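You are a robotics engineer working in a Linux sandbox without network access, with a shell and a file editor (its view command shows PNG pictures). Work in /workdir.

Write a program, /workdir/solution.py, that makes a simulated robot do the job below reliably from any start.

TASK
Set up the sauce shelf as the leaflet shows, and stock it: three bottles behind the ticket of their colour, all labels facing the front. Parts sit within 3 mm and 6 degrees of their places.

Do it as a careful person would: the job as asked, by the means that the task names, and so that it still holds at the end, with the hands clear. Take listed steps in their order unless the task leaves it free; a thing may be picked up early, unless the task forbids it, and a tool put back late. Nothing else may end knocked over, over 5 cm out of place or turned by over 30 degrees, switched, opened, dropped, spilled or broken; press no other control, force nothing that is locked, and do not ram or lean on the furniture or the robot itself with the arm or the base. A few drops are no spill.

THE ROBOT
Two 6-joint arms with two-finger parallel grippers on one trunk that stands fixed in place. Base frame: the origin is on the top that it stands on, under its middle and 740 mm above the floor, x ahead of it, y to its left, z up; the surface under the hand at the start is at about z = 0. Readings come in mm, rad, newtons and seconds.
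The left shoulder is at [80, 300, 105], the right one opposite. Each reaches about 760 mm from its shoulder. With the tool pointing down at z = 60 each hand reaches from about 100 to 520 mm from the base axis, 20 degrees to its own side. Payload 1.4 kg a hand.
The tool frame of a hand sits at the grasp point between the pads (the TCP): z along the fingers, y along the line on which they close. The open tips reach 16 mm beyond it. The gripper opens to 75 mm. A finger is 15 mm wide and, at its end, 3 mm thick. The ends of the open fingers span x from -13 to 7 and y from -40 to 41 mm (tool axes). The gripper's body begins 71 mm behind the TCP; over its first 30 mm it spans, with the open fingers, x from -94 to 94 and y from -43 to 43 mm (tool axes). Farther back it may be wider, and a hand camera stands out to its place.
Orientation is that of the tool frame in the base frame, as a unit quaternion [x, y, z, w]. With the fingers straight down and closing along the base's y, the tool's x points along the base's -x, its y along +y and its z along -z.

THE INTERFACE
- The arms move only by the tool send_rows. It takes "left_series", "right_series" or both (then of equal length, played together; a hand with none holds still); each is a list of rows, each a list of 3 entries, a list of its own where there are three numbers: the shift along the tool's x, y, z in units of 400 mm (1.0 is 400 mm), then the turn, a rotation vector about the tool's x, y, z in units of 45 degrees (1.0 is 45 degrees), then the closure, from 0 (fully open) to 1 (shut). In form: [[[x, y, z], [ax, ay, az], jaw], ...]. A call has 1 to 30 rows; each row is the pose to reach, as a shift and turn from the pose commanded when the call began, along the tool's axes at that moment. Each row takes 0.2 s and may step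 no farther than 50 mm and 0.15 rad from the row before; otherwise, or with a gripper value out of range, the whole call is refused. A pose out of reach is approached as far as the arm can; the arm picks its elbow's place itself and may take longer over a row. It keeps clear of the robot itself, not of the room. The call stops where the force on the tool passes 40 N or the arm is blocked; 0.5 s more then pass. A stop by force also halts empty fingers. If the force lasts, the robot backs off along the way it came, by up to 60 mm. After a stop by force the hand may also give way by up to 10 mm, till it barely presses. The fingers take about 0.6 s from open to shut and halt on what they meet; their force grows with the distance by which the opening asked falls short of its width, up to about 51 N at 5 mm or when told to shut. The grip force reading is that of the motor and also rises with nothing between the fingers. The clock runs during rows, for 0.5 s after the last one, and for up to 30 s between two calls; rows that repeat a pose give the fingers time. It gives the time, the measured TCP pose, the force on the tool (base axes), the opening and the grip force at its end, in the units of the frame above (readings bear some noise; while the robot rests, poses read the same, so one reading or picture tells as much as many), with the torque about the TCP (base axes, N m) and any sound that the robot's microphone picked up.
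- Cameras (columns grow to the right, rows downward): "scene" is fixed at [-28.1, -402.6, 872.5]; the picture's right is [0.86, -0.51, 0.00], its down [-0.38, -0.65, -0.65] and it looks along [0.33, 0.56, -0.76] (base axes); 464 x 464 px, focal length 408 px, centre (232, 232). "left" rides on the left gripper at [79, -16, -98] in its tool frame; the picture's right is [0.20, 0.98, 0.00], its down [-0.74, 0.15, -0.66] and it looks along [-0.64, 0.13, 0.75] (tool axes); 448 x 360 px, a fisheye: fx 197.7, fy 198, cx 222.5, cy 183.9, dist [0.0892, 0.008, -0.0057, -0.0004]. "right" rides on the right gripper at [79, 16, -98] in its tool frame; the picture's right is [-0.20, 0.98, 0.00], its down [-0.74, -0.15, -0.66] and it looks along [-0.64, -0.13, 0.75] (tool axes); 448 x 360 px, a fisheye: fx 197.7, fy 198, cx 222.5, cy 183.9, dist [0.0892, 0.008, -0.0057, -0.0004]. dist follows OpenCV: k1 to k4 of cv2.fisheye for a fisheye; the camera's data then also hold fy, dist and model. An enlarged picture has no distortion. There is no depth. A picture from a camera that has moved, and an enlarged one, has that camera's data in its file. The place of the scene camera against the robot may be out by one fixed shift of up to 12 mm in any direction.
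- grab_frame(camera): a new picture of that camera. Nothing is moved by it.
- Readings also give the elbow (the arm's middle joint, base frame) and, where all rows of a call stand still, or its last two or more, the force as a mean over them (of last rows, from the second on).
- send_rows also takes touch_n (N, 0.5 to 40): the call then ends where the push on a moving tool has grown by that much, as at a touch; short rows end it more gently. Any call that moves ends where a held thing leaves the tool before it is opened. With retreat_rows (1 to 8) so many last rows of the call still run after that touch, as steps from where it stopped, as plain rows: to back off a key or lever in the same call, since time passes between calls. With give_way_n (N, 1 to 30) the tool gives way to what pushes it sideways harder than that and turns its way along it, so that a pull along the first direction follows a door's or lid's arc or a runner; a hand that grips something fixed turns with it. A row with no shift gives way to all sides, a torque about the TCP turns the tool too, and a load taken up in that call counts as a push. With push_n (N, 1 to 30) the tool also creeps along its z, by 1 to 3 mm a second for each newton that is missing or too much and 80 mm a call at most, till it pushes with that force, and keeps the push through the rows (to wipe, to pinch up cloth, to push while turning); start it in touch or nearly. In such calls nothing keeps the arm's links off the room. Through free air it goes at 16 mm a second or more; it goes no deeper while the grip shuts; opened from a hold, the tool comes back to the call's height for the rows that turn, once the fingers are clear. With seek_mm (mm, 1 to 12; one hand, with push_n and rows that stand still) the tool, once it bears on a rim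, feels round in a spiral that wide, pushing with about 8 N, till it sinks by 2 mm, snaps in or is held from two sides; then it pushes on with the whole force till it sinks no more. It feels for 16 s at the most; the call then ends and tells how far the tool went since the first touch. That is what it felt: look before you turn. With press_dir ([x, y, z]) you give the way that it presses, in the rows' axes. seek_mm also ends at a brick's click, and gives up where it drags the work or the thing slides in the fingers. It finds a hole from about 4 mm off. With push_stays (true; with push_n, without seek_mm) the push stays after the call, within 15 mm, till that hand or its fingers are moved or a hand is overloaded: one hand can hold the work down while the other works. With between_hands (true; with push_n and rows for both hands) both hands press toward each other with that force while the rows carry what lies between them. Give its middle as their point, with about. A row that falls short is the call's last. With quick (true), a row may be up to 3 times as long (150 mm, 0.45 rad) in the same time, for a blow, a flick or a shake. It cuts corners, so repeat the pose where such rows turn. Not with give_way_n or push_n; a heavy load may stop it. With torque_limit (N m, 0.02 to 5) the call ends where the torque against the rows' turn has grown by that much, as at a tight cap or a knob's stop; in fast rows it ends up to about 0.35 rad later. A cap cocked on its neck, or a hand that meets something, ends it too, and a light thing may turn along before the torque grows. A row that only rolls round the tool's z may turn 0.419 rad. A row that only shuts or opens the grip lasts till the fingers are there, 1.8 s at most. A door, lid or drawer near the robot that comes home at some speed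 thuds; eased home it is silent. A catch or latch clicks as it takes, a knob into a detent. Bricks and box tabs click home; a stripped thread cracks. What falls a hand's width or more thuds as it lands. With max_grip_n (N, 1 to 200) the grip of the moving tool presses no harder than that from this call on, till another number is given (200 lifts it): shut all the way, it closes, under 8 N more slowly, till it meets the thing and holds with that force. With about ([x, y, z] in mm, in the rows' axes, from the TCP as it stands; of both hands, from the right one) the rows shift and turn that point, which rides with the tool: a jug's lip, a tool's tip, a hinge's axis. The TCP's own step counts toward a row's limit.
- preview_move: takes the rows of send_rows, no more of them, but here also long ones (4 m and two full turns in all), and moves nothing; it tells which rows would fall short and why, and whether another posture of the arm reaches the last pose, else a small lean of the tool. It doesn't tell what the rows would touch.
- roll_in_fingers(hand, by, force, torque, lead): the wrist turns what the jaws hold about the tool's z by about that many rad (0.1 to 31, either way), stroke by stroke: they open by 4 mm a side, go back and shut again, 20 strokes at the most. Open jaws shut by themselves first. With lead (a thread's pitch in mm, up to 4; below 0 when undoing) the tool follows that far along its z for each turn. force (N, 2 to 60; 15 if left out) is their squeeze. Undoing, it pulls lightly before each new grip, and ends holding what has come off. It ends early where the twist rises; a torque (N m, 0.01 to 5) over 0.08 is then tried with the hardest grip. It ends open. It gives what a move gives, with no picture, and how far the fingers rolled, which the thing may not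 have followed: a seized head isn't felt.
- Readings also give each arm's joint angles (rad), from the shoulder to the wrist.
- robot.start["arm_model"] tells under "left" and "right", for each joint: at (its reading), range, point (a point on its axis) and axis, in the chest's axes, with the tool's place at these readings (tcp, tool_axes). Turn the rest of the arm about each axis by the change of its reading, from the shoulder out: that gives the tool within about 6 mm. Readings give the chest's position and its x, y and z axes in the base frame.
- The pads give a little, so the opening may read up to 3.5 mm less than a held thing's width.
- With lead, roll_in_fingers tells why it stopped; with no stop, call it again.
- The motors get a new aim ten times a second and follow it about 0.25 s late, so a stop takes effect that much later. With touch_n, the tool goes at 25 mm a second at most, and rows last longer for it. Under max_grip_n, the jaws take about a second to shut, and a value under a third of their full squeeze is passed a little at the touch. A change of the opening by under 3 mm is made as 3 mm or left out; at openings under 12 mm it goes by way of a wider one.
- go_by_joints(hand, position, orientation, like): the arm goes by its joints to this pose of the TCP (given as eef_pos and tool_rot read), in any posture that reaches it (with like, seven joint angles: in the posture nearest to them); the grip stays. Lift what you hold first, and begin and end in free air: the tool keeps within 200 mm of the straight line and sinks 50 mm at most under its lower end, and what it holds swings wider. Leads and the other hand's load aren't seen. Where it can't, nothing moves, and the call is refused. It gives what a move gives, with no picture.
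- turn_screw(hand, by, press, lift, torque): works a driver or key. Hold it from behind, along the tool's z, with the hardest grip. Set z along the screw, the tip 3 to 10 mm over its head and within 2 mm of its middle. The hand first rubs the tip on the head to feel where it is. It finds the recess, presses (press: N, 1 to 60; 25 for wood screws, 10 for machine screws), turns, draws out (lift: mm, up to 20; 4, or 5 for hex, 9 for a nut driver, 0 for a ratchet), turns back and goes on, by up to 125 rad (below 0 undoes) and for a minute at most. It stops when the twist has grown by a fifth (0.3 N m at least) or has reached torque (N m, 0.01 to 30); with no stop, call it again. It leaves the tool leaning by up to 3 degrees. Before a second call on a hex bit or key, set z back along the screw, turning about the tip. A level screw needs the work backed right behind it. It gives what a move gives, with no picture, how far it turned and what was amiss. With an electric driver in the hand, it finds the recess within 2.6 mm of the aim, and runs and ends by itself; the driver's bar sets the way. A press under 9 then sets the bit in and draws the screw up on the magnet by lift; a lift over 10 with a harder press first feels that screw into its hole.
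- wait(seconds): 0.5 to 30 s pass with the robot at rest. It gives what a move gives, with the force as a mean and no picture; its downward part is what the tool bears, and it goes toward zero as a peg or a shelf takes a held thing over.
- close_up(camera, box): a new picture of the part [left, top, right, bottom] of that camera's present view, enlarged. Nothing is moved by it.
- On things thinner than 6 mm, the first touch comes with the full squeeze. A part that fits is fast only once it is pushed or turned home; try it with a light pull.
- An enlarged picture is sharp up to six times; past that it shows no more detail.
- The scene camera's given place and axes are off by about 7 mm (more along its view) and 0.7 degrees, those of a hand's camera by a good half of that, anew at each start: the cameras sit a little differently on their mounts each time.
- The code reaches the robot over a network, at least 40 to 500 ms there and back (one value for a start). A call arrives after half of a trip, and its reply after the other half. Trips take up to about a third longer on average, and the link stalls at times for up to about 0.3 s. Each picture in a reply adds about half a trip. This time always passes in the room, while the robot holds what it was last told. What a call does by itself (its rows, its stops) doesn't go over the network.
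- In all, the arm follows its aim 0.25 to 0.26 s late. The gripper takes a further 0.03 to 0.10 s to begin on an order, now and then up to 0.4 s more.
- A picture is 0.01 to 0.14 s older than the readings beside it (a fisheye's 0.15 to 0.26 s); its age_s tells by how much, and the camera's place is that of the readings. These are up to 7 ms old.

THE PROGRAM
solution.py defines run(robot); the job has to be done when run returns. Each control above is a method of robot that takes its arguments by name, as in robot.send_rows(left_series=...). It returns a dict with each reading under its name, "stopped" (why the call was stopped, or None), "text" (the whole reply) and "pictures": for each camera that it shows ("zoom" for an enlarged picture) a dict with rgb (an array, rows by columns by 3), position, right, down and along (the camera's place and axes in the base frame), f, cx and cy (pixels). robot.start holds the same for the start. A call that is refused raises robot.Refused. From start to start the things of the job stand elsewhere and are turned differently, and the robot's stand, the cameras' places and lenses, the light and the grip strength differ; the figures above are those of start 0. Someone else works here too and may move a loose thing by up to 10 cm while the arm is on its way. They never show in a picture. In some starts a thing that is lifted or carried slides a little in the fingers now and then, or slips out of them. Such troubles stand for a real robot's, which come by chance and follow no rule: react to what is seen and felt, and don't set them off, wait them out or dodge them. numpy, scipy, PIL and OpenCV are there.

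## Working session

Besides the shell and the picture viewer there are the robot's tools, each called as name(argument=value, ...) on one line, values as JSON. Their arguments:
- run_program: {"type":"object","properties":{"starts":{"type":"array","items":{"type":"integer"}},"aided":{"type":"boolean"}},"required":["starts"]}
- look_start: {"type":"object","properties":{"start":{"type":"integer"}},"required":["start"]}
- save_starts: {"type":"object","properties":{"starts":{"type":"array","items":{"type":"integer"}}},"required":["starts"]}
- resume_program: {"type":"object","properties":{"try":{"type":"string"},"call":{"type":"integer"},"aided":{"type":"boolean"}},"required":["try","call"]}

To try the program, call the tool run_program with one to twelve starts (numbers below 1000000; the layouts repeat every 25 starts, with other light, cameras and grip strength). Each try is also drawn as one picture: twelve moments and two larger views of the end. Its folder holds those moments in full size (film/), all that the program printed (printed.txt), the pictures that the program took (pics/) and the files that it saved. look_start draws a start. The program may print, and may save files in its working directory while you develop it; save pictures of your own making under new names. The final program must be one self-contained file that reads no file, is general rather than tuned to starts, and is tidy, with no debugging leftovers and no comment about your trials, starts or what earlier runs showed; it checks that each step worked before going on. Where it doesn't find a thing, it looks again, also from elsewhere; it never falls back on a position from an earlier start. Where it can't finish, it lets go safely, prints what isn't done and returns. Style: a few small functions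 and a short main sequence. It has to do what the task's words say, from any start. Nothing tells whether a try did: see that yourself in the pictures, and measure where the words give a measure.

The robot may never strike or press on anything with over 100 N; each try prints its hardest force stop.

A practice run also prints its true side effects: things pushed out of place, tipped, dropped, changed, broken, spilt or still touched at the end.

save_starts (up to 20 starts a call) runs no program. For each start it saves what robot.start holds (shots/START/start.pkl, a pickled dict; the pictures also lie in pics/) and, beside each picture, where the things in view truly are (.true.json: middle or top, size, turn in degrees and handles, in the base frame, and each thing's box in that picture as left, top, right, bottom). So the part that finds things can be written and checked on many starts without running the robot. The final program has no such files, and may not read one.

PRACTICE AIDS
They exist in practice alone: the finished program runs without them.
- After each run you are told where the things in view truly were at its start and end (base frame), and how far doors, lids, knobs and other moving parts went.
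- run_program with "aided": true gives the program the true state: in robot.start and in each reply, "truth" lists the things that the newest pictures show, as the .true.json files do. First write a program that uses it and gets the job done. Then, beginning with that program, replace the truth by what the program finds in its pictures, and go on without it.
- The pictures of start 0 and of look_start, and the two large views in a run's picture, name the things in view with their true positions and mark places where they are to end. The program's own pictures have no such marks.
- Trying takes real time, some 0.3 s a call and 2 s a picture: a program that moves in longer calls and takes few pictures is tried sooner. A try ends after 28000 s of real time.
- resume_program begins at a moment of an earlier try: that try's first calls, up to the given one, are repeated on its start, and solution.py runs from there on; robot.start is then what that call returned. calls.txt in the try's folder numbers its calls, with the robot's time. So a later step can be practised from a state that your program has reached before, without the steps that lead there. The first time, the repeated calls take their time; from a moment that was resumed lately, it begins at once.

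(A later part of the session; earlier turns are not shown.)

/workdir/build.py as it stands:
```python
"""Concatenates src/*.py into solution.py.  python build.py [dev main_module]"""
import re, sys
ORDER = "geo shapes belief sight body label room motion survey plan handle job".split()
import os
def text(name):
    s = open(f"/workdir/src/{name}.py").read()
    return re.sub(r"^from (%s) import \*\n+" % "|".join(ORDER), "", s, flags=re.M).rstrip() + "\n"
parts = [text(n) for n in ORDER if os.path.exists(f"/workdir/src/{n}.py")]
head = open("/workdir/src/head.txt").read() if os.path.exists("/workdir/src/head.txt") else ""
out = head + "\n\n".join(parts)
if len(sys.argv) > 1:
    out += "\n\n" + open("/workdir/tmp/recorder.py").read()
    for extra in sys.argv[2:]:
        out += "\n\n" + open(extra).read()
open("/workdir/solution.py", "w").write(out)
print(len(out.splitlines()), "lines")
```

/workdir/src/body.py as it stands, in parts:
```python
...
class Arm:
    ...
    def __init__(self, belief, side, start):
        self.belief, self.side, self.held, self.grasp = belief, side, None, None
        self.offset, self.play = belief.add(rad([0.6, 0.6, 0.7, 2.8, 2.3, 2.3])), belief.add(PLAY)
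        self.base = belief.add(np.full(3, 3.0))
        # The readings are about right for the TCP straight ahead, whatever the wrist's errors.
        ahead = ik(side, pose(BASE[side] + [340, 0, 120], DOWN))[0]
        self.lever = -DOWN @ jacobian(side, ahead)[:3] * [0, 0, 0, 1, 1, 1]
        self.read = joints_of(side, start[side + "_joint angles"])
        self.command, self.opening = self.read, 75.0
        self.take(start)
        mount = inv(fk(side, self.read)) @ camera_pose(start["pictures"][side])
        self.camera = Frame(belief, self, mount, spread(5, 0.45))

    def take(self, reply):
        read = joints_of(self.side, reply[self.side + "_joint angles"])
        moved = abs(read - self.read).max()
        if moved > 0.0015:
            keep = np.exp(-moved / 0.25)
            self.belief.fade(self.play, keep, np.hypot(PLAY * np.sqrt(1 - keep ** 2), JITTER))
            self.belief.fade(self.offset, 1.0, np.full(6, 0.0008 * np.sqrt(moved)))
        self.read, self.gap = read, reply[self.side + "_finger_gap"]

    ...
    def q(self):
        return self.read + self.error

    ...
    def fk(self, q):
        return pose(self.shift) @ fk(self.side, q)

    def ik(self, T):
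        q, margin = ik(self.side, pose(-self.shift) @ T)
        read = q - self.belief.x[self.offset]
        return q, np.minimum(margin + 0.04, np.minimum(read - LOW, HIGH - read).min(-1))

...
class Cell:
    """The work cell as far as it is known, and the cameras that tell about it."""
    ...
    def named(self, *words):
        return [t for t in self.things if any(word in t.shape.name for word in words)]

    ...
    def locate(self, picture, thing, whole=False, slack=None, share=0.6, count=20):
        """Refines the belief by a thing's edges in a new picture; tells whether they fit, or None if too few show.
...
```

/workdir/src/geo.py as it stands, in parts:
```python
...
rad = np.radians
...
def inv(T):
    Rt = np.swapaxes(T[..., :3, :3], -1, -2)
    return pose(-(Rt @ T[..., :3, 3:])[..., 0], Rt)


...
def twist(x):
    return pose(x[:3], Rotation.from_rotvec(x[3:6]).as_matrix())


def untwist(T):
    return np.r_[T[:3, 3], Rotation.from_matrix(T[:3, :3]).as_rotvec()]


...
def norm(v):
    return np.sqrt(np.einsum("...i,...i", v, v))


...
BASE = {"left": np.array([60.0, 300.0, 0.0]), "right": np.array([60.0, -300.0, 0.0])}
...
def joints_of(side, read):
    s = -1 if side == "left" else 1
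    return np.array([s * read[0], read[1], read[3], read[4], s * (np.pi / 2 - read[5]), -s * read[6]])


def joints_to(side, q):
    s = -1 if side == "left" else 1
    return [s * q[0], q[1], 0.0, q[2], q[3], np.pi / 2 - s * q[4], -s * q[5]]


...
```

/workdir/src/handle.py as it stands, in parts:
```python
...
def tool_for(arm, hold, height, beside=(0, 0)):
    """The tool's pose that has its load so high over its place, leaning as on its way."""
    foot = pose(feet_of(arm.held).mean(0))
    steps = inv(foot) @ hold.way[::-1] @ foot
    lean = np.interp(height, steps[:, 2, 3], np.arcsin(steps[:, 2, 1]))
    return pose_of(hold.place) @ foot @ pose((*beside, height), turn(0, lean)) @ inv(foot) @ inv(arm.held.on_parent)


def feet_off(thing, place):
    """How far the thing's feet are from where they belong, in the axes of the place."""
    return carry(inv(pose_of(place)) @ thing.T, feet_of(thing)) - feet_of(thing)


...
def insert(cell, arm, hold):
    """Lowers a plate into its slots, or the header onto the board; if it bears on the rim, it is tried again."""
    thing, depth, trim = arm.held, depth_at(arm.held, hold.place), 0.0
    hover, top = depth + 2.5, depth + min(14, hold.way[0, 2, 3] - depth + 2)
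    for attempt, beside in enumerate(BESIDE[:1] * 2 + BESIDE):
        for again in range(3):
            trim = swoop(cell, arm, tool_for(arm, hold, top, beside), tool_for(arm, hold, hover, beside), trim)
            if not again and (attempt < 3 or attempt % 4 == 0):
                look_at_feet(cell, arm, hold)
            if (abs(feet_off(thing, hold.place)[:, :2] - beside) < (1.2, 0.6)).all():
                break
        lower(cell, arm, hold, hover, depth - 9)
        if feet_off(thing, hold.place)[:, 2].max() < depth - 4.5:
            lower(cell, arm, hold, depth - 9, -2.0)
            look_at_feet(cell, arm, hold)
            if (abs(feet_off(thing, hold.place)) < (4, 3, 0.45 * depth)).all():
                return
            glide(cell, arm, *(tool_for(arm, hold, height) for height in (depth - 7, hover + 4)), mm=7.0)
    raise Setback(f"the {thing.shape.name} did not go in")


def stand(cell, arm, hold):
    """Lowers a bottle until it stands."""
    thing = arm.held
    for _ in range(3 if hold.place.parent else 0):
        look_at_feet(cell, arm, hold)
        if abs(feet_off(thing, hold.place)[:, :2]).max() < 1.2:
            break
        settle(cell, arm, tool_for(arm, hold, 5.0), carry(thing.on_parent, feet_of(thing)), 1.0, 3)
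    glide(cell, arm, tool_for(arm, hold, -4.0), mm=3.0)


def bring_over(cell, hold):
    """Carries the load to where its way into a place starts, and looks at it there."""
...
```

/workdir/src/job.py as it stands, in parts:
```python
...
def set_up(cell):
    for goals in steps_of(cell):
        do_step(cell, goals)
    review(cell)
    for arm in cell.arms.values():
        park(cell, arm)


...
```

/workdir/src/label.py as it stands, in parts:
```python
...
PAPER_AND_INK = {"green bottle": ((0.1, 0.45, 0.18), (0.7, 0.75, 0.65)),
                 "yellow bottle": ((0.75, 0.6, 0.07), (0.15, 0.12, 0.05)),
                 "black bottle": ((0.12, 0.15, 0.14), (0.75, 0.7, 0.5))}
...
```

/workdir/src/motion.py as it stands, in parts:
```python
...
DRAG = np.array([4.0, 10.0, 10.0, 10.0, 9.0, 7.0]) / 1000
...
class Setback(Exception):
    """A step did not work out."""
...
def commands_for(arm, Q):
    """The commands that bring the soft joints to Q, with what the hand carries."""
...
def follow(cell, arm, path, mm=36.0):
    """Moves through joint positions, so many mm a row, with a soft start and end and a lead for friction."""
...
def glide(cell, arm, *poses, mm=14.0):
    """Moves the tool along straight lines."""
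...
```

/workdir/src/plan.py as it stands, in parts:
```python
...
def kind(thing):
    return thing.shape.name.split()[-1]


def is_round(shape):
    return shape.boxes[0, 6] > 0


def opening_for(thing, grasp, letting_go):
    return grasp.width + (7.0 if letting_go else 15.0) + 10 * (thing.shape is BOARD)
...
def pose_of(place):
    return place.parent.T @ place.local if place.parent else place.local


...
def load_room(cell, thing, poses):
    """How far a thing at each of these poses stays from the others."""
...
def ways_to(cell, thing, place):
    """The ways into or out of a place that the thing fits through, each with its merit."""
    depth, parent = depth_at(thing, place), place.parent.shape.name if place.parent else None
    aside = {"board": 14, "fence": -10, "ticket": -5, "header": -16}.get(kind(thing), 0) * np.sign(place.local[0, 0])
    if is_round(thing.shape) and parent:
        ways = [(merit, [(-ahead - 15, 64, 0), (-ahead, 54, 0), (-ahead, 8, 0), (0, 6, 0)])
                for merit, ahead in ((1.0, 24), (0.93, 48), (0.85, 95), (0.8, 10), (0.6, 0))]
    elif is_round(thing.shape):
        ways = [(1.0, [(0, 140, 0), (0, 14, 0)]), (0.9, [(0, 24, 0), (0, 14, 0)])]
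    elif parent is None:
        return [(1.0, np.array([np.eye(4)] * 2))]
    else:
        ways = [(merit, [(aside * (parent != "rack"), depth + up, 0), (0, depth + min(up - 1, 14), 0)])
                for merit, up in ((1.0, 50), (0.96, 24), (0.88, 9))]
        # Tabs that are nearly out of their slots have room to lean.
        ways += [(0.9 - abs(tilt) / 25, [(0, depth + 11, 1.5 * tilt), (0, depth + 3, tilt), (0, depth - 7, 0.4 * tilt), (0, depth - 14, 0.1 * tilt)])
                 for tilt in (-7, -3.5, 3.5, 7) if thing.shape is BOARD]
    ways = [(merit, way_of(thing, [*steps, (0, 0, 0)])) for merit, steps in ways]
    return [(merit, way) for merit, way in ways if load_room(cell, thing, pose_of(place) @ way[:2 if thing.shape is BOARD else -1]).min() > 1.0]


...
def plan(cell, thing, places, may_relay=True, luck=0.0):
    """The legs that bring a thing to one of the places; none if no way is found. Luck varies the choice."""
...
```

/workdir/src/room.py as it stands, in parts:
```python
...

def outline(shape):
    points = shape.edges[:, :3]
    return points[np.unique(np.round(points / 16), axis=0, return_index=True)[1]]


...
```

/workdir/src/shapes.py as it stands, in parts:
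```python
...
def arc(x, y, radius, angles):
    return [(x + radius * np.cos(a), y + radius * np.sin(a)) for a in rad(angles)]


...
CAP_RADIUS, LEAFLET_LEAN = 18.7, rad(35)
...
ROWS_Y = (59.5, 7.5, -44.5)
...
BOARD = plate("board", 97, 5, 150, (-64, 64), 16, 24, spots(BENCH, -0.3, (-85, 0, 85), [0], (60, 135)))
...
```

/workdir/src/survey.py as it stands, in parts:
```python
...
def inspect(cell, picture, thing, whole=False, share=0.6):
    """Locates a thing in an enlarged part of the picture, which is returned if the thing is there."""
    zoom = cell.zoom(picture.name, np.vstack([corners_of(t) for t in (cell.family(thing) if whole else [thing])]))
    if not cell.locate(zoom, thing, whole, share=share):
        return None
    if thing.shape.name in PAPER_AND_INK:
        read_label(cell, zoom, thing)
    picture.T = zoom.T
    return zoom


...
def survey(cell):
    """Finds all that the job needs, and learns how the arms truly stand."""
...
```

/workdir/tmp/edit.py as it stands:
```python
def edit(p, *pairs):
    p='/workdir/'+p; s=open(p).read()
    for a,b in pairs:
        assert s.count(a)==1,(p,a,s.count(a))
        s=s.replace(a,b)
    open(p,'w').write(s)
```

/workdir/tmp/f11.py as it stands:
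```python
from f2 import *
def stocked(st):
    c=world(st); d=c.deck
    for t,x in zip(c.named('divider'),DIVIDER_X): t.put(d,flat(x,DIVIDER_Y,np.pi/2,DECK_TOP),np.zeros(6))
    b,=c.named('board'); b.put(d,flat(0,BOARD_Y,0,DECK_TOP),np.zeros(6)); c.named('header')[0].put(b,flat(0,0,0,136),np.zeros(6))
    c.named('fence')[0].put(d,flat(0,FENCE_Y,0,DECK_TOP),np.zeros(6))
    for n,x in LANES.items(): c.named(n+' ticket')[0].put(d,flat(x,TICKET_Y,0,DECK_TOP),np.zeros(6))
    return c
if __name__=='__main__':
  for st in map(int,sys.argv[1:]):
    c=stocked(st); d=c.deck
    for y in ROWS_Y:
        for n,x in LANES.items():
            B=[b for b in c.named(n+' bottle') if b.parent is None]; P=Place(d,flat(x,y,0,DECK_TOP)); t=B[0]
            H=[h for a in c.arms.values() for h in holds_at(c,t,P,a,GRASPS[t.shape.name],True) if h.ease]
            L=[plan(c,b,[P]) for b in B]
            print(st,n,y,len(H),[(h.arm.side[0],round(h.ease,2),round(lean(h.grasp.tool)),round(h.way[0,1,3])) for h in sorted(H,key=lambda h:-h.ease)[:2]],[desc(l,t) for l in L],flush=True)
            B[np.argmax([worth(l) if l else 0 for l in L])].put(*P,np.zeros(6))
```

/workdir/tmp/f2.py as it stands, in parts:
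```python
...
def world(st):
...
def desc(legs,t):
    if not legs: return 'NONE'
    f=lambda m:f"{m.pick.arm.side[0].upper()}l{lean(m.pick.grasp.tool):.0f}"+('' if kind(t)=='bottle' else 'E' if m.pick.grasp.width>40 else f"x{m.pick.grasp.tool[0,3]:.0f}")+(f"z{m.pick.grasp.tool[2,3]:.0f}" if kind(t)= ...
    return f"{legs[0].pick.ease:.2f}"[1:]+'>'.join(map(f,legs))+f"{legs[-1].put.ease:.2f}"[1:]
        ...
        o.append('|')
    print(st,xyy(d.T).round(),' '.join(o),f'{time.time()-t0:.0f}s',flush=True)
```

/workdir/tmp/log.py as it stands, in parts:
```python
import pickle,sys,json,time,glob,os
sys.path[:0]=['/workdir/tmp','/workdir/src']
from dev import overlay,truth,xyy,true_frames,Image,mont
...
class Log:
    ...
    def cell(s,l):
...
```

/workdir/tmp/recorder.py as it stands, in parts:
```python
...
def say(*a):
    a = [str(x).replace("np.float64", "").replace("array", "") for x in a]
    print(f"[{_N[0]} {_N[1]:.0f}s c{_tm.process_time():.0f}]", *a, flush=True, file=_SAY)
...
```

```bash
cd /workdir && python - <<'EOF'
import sys; sys.path.insert(0,'tmp')
from edit import edit
edit('src/room.py',
('''    points = shape.edges[:, :3]
    return''','''    """Some points on a shape's edges, or round its rims."""
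    if is_round(shape):
        return np.array([(x, y, z) for r, z in ((25, 0), (25, 28), (25, 56), (25, 84), (CAP_RADIUS, 118))
                         for x, y in arc(0, 0, r, np.arange(0, 360, 30))])
    points = shape.edges[:, :3]
    return'''),
('''def outline(shape):''','''def is_round(shape):
    return shape.boxes[0, 6] > 0


def outline(shape):'''))
edit('src/plan.py',
('''def is_round(shape):
    return shape.boxes[0, 6] > 0


''',''),
('''        ways = [(merit, [(-ahead - 15, 64, 0), (-ahead, 54, 0), (-ahead, 8, 0), (0, 6, 0)])
                for merit, ahead in ((1.0, 24), (0.93, 48), (0.85, 95), (0.8, 10), (0.6, 0))]
''','''        ways = [(merit - abs(tilt) / 60, [(-ahead - 15, 66, tilt), (-ahead, 55, tilt * (ahead > 20)), (-ahead, 8, tilt * ahead / 200), (0, 6, 0)])
                for merit, ahead in ((1.0, 24), (0.93, 48), (0.85, 95), (0.6, 0)) for tilt in (0, -12, 12)
                if place.local[1, 3] - ahead > ROWS_Y[-1] - 6]
'''))
edit('src/survey.py',('''    if thing.shape.name in PAPER_AND_INK:
        read_label''','''    if is_round(thing.shape):
        read_label'''),('''    if thing.shape.name in PAPER_AND_INK:
        cell.remove''','''    if is_round(thing.shape):
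        cell.remove'''))
EOF
cd tmp; (OMP_NUM_THREADS=1 python f11.py 5 14 17 > o1.txt 2>&1 & OMP_NUM_THREADS=1 python f11.py 15 22 1 > o2.txt 2>&1; wait; sed 's/np.float64//g' o1.txt o2.txt)
```

```text
5 green 59.5 3 [('l', (0.15), 0, -39), ('l', (0.14), 0, -39)] ['.97Ll35>Ll-0.15', '.93Rl45>Ll-0.15', '.95Rl40>Ll-0.15']
5 yellow 59.5 3 [('l', (0.29), 0, -39), ('l', (0.15), 0, -39)] ['.97Rl35>Ll-0.29', '.95Rl40>Ll-0.29', '.93Rl45>Ll-0.29']
5 black 59.5 3 [('l', (0.25), 0, -39), ('l', (0.15), 0, -39)] ['.95Rl40>Ll-0.25', '.87Rl35>Ll-0.25', '.95Rl40>Ll-0.25']
5 green 7.5 87 [('l', (0.94), 30, -39), ('l', (0.9), 30, -39)] ['.92Rl50>Ll30.90', '.84Rl45.76']
5 yellow 7.5 69 [('l', (0.76), 10, -39), ('r', (0.75), 60, -39)] ['.88Rl60.75', '.87Rl35>Ll10.76']
5 black 7.5 70 [('l', (0.9), 30, -39), ('l', (0.79), 20, -39)] ['.92Rl50>Ll30.90', '.98Rl30>Ll30.90']
5 green -44.5 45 [('l', (0.59), 30, -15), ('l', (0.58), 35, -15)] ['.87Rl35>Ll30.59']
5 yellow -44.5 28 [('l', (0.58), 30, -15), ('l', (0.57), 35, -15)] ['.92Rl50>Ll35.51']
5 black -44.5 26 [('l', (0.59), 30, -15), ('l', (0.59), 30, -15)] ['.95Rl40>Ll30.59']
14 green 59.5 6 [('l', (0.42), -30, -39), ('l', (0.37), 60, -63)] ['.88Ll60.37', '.92Ll50.28', '.92Rl50>Ll60.37']
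14 yellow 59.5 7 [('l', (0.5), 60, -39), ('l', (0.46), -30, -39)] ['.88Ll60.50', '.98Ll30>Ll60.50', '.82Ll50.38']
14 black 59.5 6 [('l', (0.5), 60, -39), ('l', (0.46), -30, -39)] ['.88Ll60.50', '.89Rl30>Ll60.50', '.82Ll50.38']
14 green 7.5 92 [('l', (0.98), 20, -39), ('l', (0.98), 30, -39)] ['.87Ll35.97', '.82Ll50.78']
14 yellow 7.5 80 [('l', (0.98), 30, -39), ('l', (0.97), 35, -39)] ['.89Ll30.98', '.89Ll30>Ll30.98']
14 black 7.5 55 [('l', (0.97), 35, -39), ('l', (0.95), 40, -39)] ['.87Ll35.76', '.87Ll35.97']
14 green -44.5 107 [('l', (0.59), 30, -15), ('l', (0.59), 20, -15)] ['.88Rl60.53']
14 yellow -44.5 88 [('l', (0.59), 20, -15), ('l', (0.59), 20, -15)] ['.97Ll35>Ll35.58']
14 black -44.5 57 [('l', (0.59), 30, -15), ('l', (0.58), 35, -15)] ['.89Ll30.59']
17 green 59.5 15 [('r', (0.92), 50, -39), ('r', (0.92), 50, -39)] ['.92Rl50.92', '.95Rl40>Rl50.92', '.82Rl45.79']
17 yellow 59.5 8 [('r', (0.88), 60, -39), ('r', (0.82), 60, -63)] ['.88Rl60.88', '.98Rl30>Rl60.88', '.85Rl40>Rl60.88']
17 black 59.5 3 [('r', (0.47), 60, -63), ('r', (0.1), 60, -39)] ['.80Rl60.47', '.97Rl35>Rl60.47', '.98Rl30>Rl60.47']
17 green 7.5 180 [('l', (0.98), 20, -39), ('l', (0.98), 20, -39)] ['.89Rl30>Ll30.98', '.87Rl35.97']
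17 yellow 7.5 123 [('r', (0.93), 45, -39), ('r', (0.93), 45, -39)] ['.93Rl45.93', '.89Rl30>Rl45.93']
17 black 7.5 72 [('r', (0.88), 60, -39), ('r', (0.88), 60, -39)] ['.92Rl50.85', '.98Rl30>Rl50.85']
17 green -44.5 139 [('l', (0.59), 20, -15), ('l', (0.59), 30, -15)] ['.95Rl40>Rl40.57']
17 yellow -44.5 101 [('l', (0.59), 20, -15), ('l', (0.59), 20, -15)] ['.84Rl45>Ll20.59']
17 black -44.5 47 [('l', (0.59), 20, -15), ('l', (0.59), 20, -15)] ['.97Rl35>Ll30.59']
15 green 59.5 2 [('l', (0.12), 0, -39), ('l', (0.05), 0, -39)] ['.97Rl35>Ll-0.12', '.97Ll35>Ll-0.12', 'NONE']
15 yellow 59.5 3 [('l', (0.42), 0, -39), ('l', (0.15), 0, -39)] ['.98Rl30>Ll-0.42', '.97Rl35>Ll-0.42', 'NONE']
15 black 59.5 3 [('l', (0.58), 0, -39), ('l', (0.15), 0, -39)] ['.65Ll-0.15', 'NONE', 'NONE']
15 green 7.5 110 [('l', (0.79), 20, -39), ('l', (0.79), 20, -39)] ['.84Ll45.75', 'NONE']
15 yellow 7.5 100 [('l', (0.76), 40, -39), ('l', (0.76), 45, -39)] ['.78Rl60.72', '.85Ll40.76']
15 black 7.5 107 [('l', (0.98), 20, -39), ('l', (0.98), 30, -39)] ['.95Rl40>Ll30.98', '.98Rl30>Ll20.98']
15 green -44.5 53 [('l', (0.59), 20, -15), ('l', (0.57), 40, -15)] ['NONE']
15 yellow -44.5 42 [('l', (0.59), 20, -15), ('l', (0.57), 35, -15)] ['.87Ll35.57']
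15 black -44.5 50 [('l', (0.59), 20, -15), ('l', (0.59), 30, -15)] ['.95Rl40>Ll30.58']
22 green 59.5 3 [('l', (0.6), 0, -110), ('l', (0.15), 0, -39)] ['.82Ll-0.60', '.97Ll35>Ll-0.60', '.95Rl40>Ll-0.60']
22 yellow 59.5 3 [('l', (0.6), 0, -110), ('l', (0.15), 0, -39)] ['.98Ll30>Ll-0.60', '.98Ll30>Ll-0.60', '.95Ll40>Ll-0.60']
22 black 59.5 3 [('l', (0.6), 0, -110), ('l', (0.15), 0, -39)] ['.87Rl35>Ll-0.60', '.82Ll-0.60', '.98Rl30>Ll-0.60']
22 green 7.5 105 [('l', (0.98), 20, -39), ('l', (0.94), 30, -39)] ['.89Ll30.61', '.95Rl40>Ll30.94']
22 yellow 7.5 86 [('l', (0.76), 10, -39), ('l', (0.73), 0, -39)] ['.98Ll30>Ll10.76', '.95Ll40>Ll-0.73']
22 black 7.5 93 [('l', (0.96), 30, -39), ('l', (0.91), 20, -63)] ['.85Rl40>Ll30.96', '.89Rl30>Ll30.96']
22 green -44.5 63 [('l', (0.59), 20, -15), ('l', (0.59), 20, -15)] ['.97Ll35>Ll20.59']
22 yellow -44.5 52 [('l', (0.59), 20, -15), ('l', (0.59), 20, -15)] ['.95Ll40>Ll20.59']
22 black -44.5 51 [('l', (0.59), 30, -15), ('l', (0.59), 20, -15)] ['.87Rl35>Ll35.57']
1 green 59.5 23 [('l', (0.92), 50, -39), ('l', (0.92), 50, -39)] ['.98Rl30>Ll50.92', '.92Ll50.92', 'NONE']
1 yellow 59.5 30 [('l', (0.92), 50, -39), ('l', (0.92), 50, -39)] ['.92Ll50.92', '.98Rl30>Rl60.88', '.81Ll50.92']
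1 black 59.5 38 [('l', (0.92), 50, -39), ('l', (0.92), 50, -39)] ['.92Rl50.92', '.97Rl35>Rl50.92', '.81Rl50.92']
1 green 7.5 119 [('l', (0.98), 30, -39), ('l', (0.98), 30, -39)] ['.89Ll30.98', 'NONE']
1 yellow 7.5 165 [('l', (0.98), 30, -39), ('l', (0.98), 30, -39)] ['.85Rl40.95', '.89Ll30.98']
1 black 7.5 178 [('l', (0.98), 30, -39), ('l', (0.98), 30, -39)] ['.87Rl35.97', '.98Rl30.98']
1 green -44.5 77 [('l', (0.59), 30, -15), ('l', (0.59), 20, -15)] ['NONE']
1 yellow -44.5 135 [('l', (0.59), 30, -15), ('l', (0.59), 20, -15)] ['.85Rl40.57']
1 black -44.5 171 [('l', (0.59), 30, -15), ('l', (0.59), 20, -15)] ['.89Rl30.59']
```

```bash
cd /workdir && cat > tmp/mock.py <<'EOF'
"""dry run of set_up with a kinematic robot and no vision: python tmp/mock.py layouts"""
import sys; sys.path.insert(0,'/workdir/tmp')
from f2 import *
import job,handle,body,motion
class Mock:
    class Refused(Exception): pass
    def __init__(s,c): s.c=c; s.cmd={k:a.read.copy() for k,a in c.arms.items()}; s.gap={k:75. for k in BASE}; s.n=0; s.rows=0; s.pics=0; s.worst=[0,0]
    def reply(s):
        s.n+=1; r={'stopped':None,'text':''}
        for k in BASE: r[k+'_joint angles']=joints_to(k,s.cmd[k]); r[k+'_finger_gap']=s.gap[k]
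        return r
    def go_by_joints(s,hand,like,**k): s.cmd[hand]=joints_of(hand,like); return s.reply()
    def send_rows(s,**k):
        (n,rows),=k.items(); h=n[:-7]; T0=last=fk(h,s.cmd[h]); assert 1<=len(rows)<=30; s.rows+=len(rows); json.dumps(rows)
        for a,b,j in rows:
            T=T0@twist(np.r_[np.array(a)*400,np.array(b)*rad(45)]); x=untwist(inv(last)@T); last=T; assert 0<=j<=1
            s.worst=np.maximum(s.worst,[norm(x[:3]),norm(x[3:])])
        s.cmd[h]=ik(h,T)[0]; s.gap[h]=75*(1-j) if j<1 else s.c.arms[h].grasp.width-.5
        return s.reply()
    def grab_frame(s,camera,box=None):
        s.pics+=1; p=s.start['pictures'][camera]; return {'pictures':{camera:p,'zoom':p}}
    close_up=grab_frame
body.Cell.locate=lambda *a,**k:True
handle.read_label=lambda *a:True
_c=job.choose
def choose(c,*a):
    t,legs=_c(c,*a); OUT.append(kind(t)[0].upper()+desc(legs,t)); return t,legs
job.choose=choose
for st in map(int,sys.argv[1:]):
    c=world(st); m=Mock(c); m.start=c.robot.start; c.robot=m; OUT=[]; t0=time.time(); c.belief.P*=0.01
    for a in c.arms.values(): a.command=a.read
    for b in c.named('bottle'): b.labelled=True
    try: job.set_up(c)
    except Setback as e: OUT.append('FAILED '+str(e))
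    print(st,' '.join(OUT),'calls',m.n,'rows',m.rows,'pics',m.pics,m.worst.round(3),f'{time.time()-t0:.0f}s',flush=True)
EOF
cd tmp; (OMP_NUM_THREADS=1 timeout 560 python mock.py 0 5 7 > o1.txt 2>&1 & OMP_NUM_THREADS=1 timeout 560 python mock.py 3 18 15 > o2.txt 2>&1; wait; sed 's/np.float64//g' o1.txt o2.txt)
```

```text
Setback: no way was found to bring the green bottle to its place
Setback: no way was found to bring the green bottle to its place
Setback: no way was found to bring the green bottle to its place
Setback: no way was found to bring the green bottle to its place
Setback: no way was found to bring the green bottle to its place
Setback: no way was found to bring the green bottle to its place
Setback: no way was found to bring the green bottle to its place
0 D.99Ll20x0.99 D.99Ll10x0.99 D.99Ll10x0.99 D.99Ll10x0.99 B.96Ll30x0z120.58 H.96Ll30x0>Rl70x61.68 F.99Ll20x0.99 T.96Ll-0x0.70 T.96Ll-0x0.70 T.99Ll10x0.66 B.92Ll50.92 B.92Ll50.92 B.95Rl40>Ll50.92 B.92Ll50.92 FAILED no way was found to bring the green bottle to its place calls 236 rows 1546 pics 106 [38.28  0.12] 53s
Setback: the header did not go in
Setback: the header did not go in
Setback: the header did not go in
Setback: the header did not go in
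Setback: the header did not go in
5 D.99Ll20x0.99 D.99Ll10x0.99 D.99Ll10x0.99 D.96Ll-0x0.92 B.72Ll10x29z95.65 H.87Ll-0x31>Rl90x-61.63 H.00Rl90x-61.63 H.00Rl90x-61.63 H.00Rl90x-61.63 H.00Rl90x-61.63 H.00Rl90x-61.63 FAILED the header did not go in calls 443 rows 3238 pics 110 [36.41  0.12] 13s
Setback: no way was found to bring the green bottle to its place
Setback: no way was found to bring the green bottle to its place
Setback: no way was found to bring the green bottle to its place
Setback: no way was found to bring the green bottle to its place
Setback: no way was found to bring the green bottle to its place
Setback: no way was found to bring the green bottle to its place
Setback: no way was found to bring the green bottle to its place
7 D.99Ll20x0.99 D.99Ll10x0.99 D.99Ll10x0.99 D.99Ll10x0.99 B.68Ll50x0z140>Rl80x85z140.11 H.98Ll20x0>Rl90x90.43 F.99Ll20x0.99 T.96Ll-0x0.59 T.46Ll-0E>Ll-0x0.70 T.96Ll-0x0.70 T.46Rl-10E>Ll-10x0.53 T.94Ll-10x0.53 B.92Ll50.92 B.92Ll50.92 B.98Ll30>Ll50.92 B.92Ll50.92 FAILED no way was found to bring the green bottle to its place calls 285 rows 1901 pics 124 [40.    0.13] 51s
Setback: no way was found to bring the green bottle to its place
Setback: no way was found to bring the green bottle to its place
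Setback: no way was found to bring the green bottle to its place
Setback: no way was found to bring the green bottle to its place
Setback: no way was found to bring the green bottle to its place
Setback: no way was found to bring the green bottle to its place
Setback: no way was found to bring the green bottle to its place
3 D.99Ll20x0.99 D.99Ll10x0.99 D.99Ll20x0.99 D.99Ll10x0.99 B.96Ll30x0z120.96 H.94Ll40x0>Rl70x61.67 F.99Ll20x0.99 T.35Ll-0E.46 T.96Ll-0x0>Ll-10E.46 T.35Ll-0E.46 T.32Ll-10E.41 B.88Ll60.88 B.97Rl35>Ll50.92 B.88Ll60.88 B.92Ll50.67 FAILED no way was found to bring the green bottle to its place calls 265 rows 1966 pics 114 [42.6   0.14] 86s
Setback: no way was found to bring the green bottle to its place
Setback: no way was found to bring the green bottle to its place
Setback: no way was found to bring the green bottle to its place
Setback: no way was found to bring the green bottle to its place
Setback: no way was found to bring the green bottle to its place
Setback: no way was found to bring the green bottle to its place
Setback: no way was found to bring the green bottle to its place
18 D.99Ll10x0.99 D.99Ll10x0.99 D.99Ll10x0.99 D.99Ll10x0.99 B.66Ll60x0z140.66 H.91Ll50x0>Rl80x61.66 F.99Ll20x0.99 T.96Ll-0x0.70 T.96Ll-0x0.70 T.96Ll-0x0.70 B.92Ll50.92 B.92Ll50.92 B.88Ll60.88 FAILED no way was found to bring the green bottle to its place calls 227 rows 1389 pics 104 [37.41  0.12] 40s
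Setback: no free way for the left arm
Setback: no way was found to bring the green bottle to its place
Setback: no way was found to bring the green bottle to its place
Setback: no way was found to bring the green bottle to its place
Setback: no way was found to bring the green bottle to its place
Setback: no way was found to bring the green bottle to its place
Setback: no way was found to bring the green bottle to its place
Setback: no way was found to bring the green bottle to its place
15 D.99Ll10x0.99 D.99Ll10x0.99 D.99Ll10x0.99 D.99Ll10x0.99 B.88Ll40x0z120.92 H.35Ll30x-90.66 F.99Ll20x0.99 T.96Ll-0x0.70 T.99Ll10x0.66 T.99Rl20x0>Ll-0x0.67 T.96Ll-0x0.67 B.95Rl40>Ll-0.58 B.80Ll-0.58 B.00Ll-0.80 B.65Ll-0.51 B.92Rl30>Ll-0.39 B.70Ll-0.36 B.92Rl45>Ll-0.12 B.70Ll-0.10 B.85Ll40.77 B.82Ll45.77 B.85Ll10.76 B.98Ll30.98 B.98Ll30.98 B.98Ll30.98 B.73Ll40.77 B.87Ll30.51 B.79Ll20.79 FAILED no way was found to bring the green bottle to its place calls 419 rows 2851 pics 190 [40.56  0.13] 163s
```

```bash
cd /workdir && python - <<'EOF'
import sys; sys.path.insert(0,'tmp')
from edit import edit
edit('src/plan.py',
('''    return [(merit, way) for merit, way in ways if load_room(cell, thing, pose_of(place) @ way[:2 if thing.shape is BOARD else -1]).min() > 1.0]
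''','''    least, checked = -3.5 if is_round(thing.shape) else 0.5, 2 if thing.shape is BOARD else -1
    return [(merit, way) for merit, way in ways if load_room(cell, thing, pose_of(place) @ way[:checked]).min() > least]
'''),
("(0.6, 0)) for tilt","(0.6, -1)) for tilt"))
edit('src/handle.py',
('''    glide(cell, arm, tool_for(arm, hold, -4.0), mm=3.0)
''','''    glide(cell, arm, tool_for(arm, hold, -4.0), mm=3.0)
    if feet_off(thing, hold.place)[:, 2].mean() > 5:
        raise Setback(f"the {thing.shape.name} did not come down")
'''))
edit('tmp/mock.py',("job.choose=choose\n","""job.choose=choose
if os.environ.get('V'):
    _l=handle.lower
    def lower(c,a,h,x,y):
        print('before',feet_off(a.held,h.place)[[0,-1]].round(1).tolist(),a.q.round(2)); _l(c,a,h,x,y); print(y,feet_off(a.held,h.place)[[0,-1]].round(1).tolist(),a.q.round(2))
    handle.lower=lower
"""))
EOF
cd tmp; V=1 python mock.py 5 2>&1 | sed -n 21,36p
```

```text
before [[0.8, -0.3, 19.0], [0.8, -0.2, 21.6]] [ 0.98  0.12  2.16 -0.72  0.32 -0.  ]
5.0 [[0.8, -0.3, 7.5], [0.8, -0.2, 10.1]] [ 0.98  0.14  2.19 -0.77  0.32 -0.  ]
before [[0.8, -0.3, 19.0], [0.8, -0.2, 21.6]] [ 0.98  0.12  2.16 -0.72  0.32 -0.  ]
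5.0 [[0.8, -0.3, 7.5], [0.8, -0.2, 10.1]] [ 0.98  0.14  2.19 -0.77  0.32 -0.  ]
before [[0.8, -0.3, 19.0], [0.8, -0.2, 21.6]] [ 0.98  0.12  2.16 -0.72  0.32 -0.  ]
5.0 [[0.8, -0.3, 7.5], [0.8, -0.2, 10.1]] [ 0.98  0.14  2.19 -0.77  0.32 -0.  ]
before [[3.3, -0.3, 19.1], [3.3, -0.2, 21.6]] [ 0.98  0.12  2.15 -0.72  0.32 -0.  ]
5.0 [[3.3, -0.3, 7.5], [3.3, -0.2, 10.1]] [ 0.98  0.15  2.18 -0.77  0.32 -0.  ]
before [[-1.7, -0.3, 19.0], [-1.7, -0.3, 21.5]] [ 0.98  0.11  2.17 -0.72  0.33 -0.  ]
5.0 [[-1.7, -0.3, 7.6], [-1.7, -0.2, 10.1]] [ 0.98  0.13  2.2  -0.77  0.33 -0.  ]
before [[0.8, 0.5, 19.1], [0.8, 0.6, 21.6]] [ 0.98  0.11  2.16 -0.72  0.32 -0.  ]
5.0 [[0.8, 0.5, 7.6], [0.8, 0.6, 10.1]] [ 0.98  0.14  2.19 -0.77  0.32 -0.  ]
before [[0.8, -1.1, 19.0], [0.8, -1.0, 21.6]] [ 0.98  0.12  2.16 -0.72  0.33 -0.  ]
5.0 [[0.8, -1.1, 7.5], [0.8, -1.0, 10.1]] [ 0.98  0.14  2.19 -0.77  0.33 -0.  ]
before [[3.3, 0.5, 19.1], [3.3, 0.6, 21.6]] [ 0.98  0.12  2.15 -0.72  0.32 -0.  ]
5.0 [[3.3, 0.5, 7.5], [3.3, 0.6, 10.1]] [ 0.98  0.14  2.18 -0.77  0.32 -0.  ]
```

```bash
cd /workdir && python - <<'EOF'
import sys; sys.path.insert(0,'tmp')
from edit import edit
edit('src/handle.py',
('''            if (abs(feet_off(thing, hold.place)[:, :2] - beside) < (1.2, 0.6)).all():
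                break
        lower(cell, arm, hold, hover, depth - 9)
''','''            if (abs(feet_off(thing, hold.place) - (*beside, hover)) < (1.2, 0.6, 2.2)).all():
                break
        lower(cell, arm, hold, feet_off(thing, hold.place)[:, 2].max(), depth - 9)
'''))
edit('tmp/mock.py',
("joints_to(k,s.cmd[k])","joints_to(k,s.q[k])"),
("s.gap={k:75.","s.q=dict(s.cmd); s.gap={k:75."),
("s.cmd[hand]=joints_of(hand,like);","s.q[hand]=s.cmd[hand]=joints_of(hand,like);"),
("            s.worst=np","            a=s.c.arms[h]; q=ik(h,T)[0]; q=q-(commands_for(a,q+a.error)-q); f=DRAG*s.c.rng.uniform(.8,1.2,6); s.q[h]=np.clip(s.q[h],q-f,q+f)\n            s.worst=np"))
EOF
cd tmp; (OMP_NUM_THREADS=1 timeout 560 python mock.py 0 5 7 > o1.txt 2>&1 & OMP_NUM_THREADS=1 timeout 560 python mock.py 3 18 15 > o2.txt 2>&1; wait; sed 's/np.float64//g' o1.txt o2.txt | uniq -c)
```

```text
      1 0 D.99Ll20x0.99 D.99Ll10x0.99 D.99Ll10x0.99 D.99Ll10x0.99 B.96Ll30x0z120.58 H.76Ll40x-61>Rl70x0.86 F.99Ll20x0.99 T.96Ll-0x0.70 T.96Ll-0x0.70 T.99Ll10x0.66 B.92Ll50.92 B.92Ll50.92 B.98Rl30>Ll50.92 B.92Ll50.92 B.95Rl40.95 B.87Ll35.97 B.92Ll50.92 B.85Rl40.57 B.89Rl30>Ll30.59 B.98Ll30.59 B.88Rl60.22 calls 286 rows 2226 pics 149 [39.26  0.13] 97s
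      1 5 D.99Ll20x0.99 D.99Ll10x0.99 D.99Ll10x0.99 D.96Ll-0x0.92 B.72Ll10x29z95.73 H.90Ll-10x0>Rl100x-61.61 F.99Ll10x0.79 T.99Ll20x0.57 T.96Ll-0x0.55 T.99Ll20x0>Ll-0x0.50 T.96Ll-0x0.50 B.93Rl45>Ll-0.29 B.98Rl30>Ll-0.29 B.82Ll-0.29 B.95Rl40>Ll-0.25 B.82Ll-0.25 B.95Rl40>Ll-0.15 B.82Ll-0.15 B.89Ll30.94 B.88Rl60.84 B.89Rl30>Ll30.90 B.98Ll30.90 B.88Rl60.53 B.98Rl30>Ll30.59 B.89Ll30.59 B.87Rl35>Ll30.58 B.89Ll30.58 calls 387 rows 3059 pics 176 [39.83  0.13] 172s
      1 7 D.99Ll20x0.99 D.99Ll10x0.99 D.99Ll10x0.99 D.99Ll10x0.99 B.68Ll50x0z120>Rl80x85z140.11 H.98Ll20x0>Rl90x90.45 F.99Ll20x0.99 T.96Ll-0x0.59 T.46Ll-0E>Ll-0x0.70 T.96Ll-0x0.70 T.46Rl-0E>Ll-10x0.53 T.94Ll-10x0.53 B.92Ll50.92 B.92Ll50.92 B.98Ll30>Ll50.92 B.92Ll50.92 B.98Ll30.98 B.98Ll30.98 B.95Ll40.95 B.95Ll40.57 B.89Ll30.59 B.98Ll30>Ll35.58 B.98Ll30.59 calls 320 rows 2330 pics 166 [41.06  0.14] 77s
      1 Setback: no way was found to bring the yellow bottle to its place
      1 3 D.99Ll20x0.99 D.99Ll10x0.99 D.99Ll20x0.99 D.99Ll10x0.99 B.96Ll30x0z120.96 H.96Ll30x0>Rl70x61.67 F.99Ll20x0.99 T.35Ll-0E.46 T.32Ll-10E.41 T.33Ll-10E.41 B.88Ll60.88 B.97Rl35>Ll50.92 B.92Ll50.92 B.93Rl45>Ll50.67 B.92Ll50.67 B.96Ll30.96 B.89Ll30.98 B.97Ll35.72 B.97Rl35>Ll35.58 B.95Ll40.57 B.89Rl30>Ll35.58 B.98Ll30.59 B.85Ll35>Ll50.55 B.83Ll45.33 calls 342 rows 2827 pics 158 [45.61  0.14] 155s
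      1 18 D.99Ll10x0.99 D.99Ll10x0.99 D.99Ll10x0.99 D.99Ll10x0.99 B.66Ll60x0z140.66 H.96Ll30x0>Rl80x61.66 F.99Ll20x0.99 T.96Ll-0x0.70 T.96Ll-0x0.70 T.96Ll-0x0.70 B.92Ll50.92 B.92Ll50.92 B.88Ll60.88 B.95Rl40.95 B.89Ll30.98 B.92Rl50.92 B.85Rl40.57 B.80Ll60.53 B.88Rl60.37 calls 268 rows 1991 pics 142 [43.35  0.12] 50s
      1 15 D.99Ll10x0.99 D.99Ll10x0.99 D.99Ll10x0.99 D.99Ll10x0.99 B.88Ll40x0z120.92 H.35Ll30x-90.66 F.99Ll20x0.99 T.96Ll-0x0.70 T.99Ll10x0.66 T.99Ll20x0>Ll-0x0.67 T.96Ll-0x0.67 B.98Rl30>Ll-0.58 B.97Rl35>Ll-0.58 B.93Rl45>Ll-0.58 B.89Ll30>Ll-0.43 B.82Ll-0.15 B.82Ll-0.43 B.97Rl35>Ll-0.13 B.82Ll-0.13 B.85Ll40.78 B.84Ll45.78 B.85Ll10.76 B.95Rl40>Ll30.58 B.89Ll30.58 B.98Rl30>Ll40.55 B.95Ll40.55 B.93Rl45>Ll40.57 B.95Ll40.57 calls 373 rows 2972 pics 171 [40.    0.13] 181s
```

```bash
cd /workdir
python build.py dev && python -c "import solution" && rm -f log.pkl say.txt
```

```text
2212 lines
```

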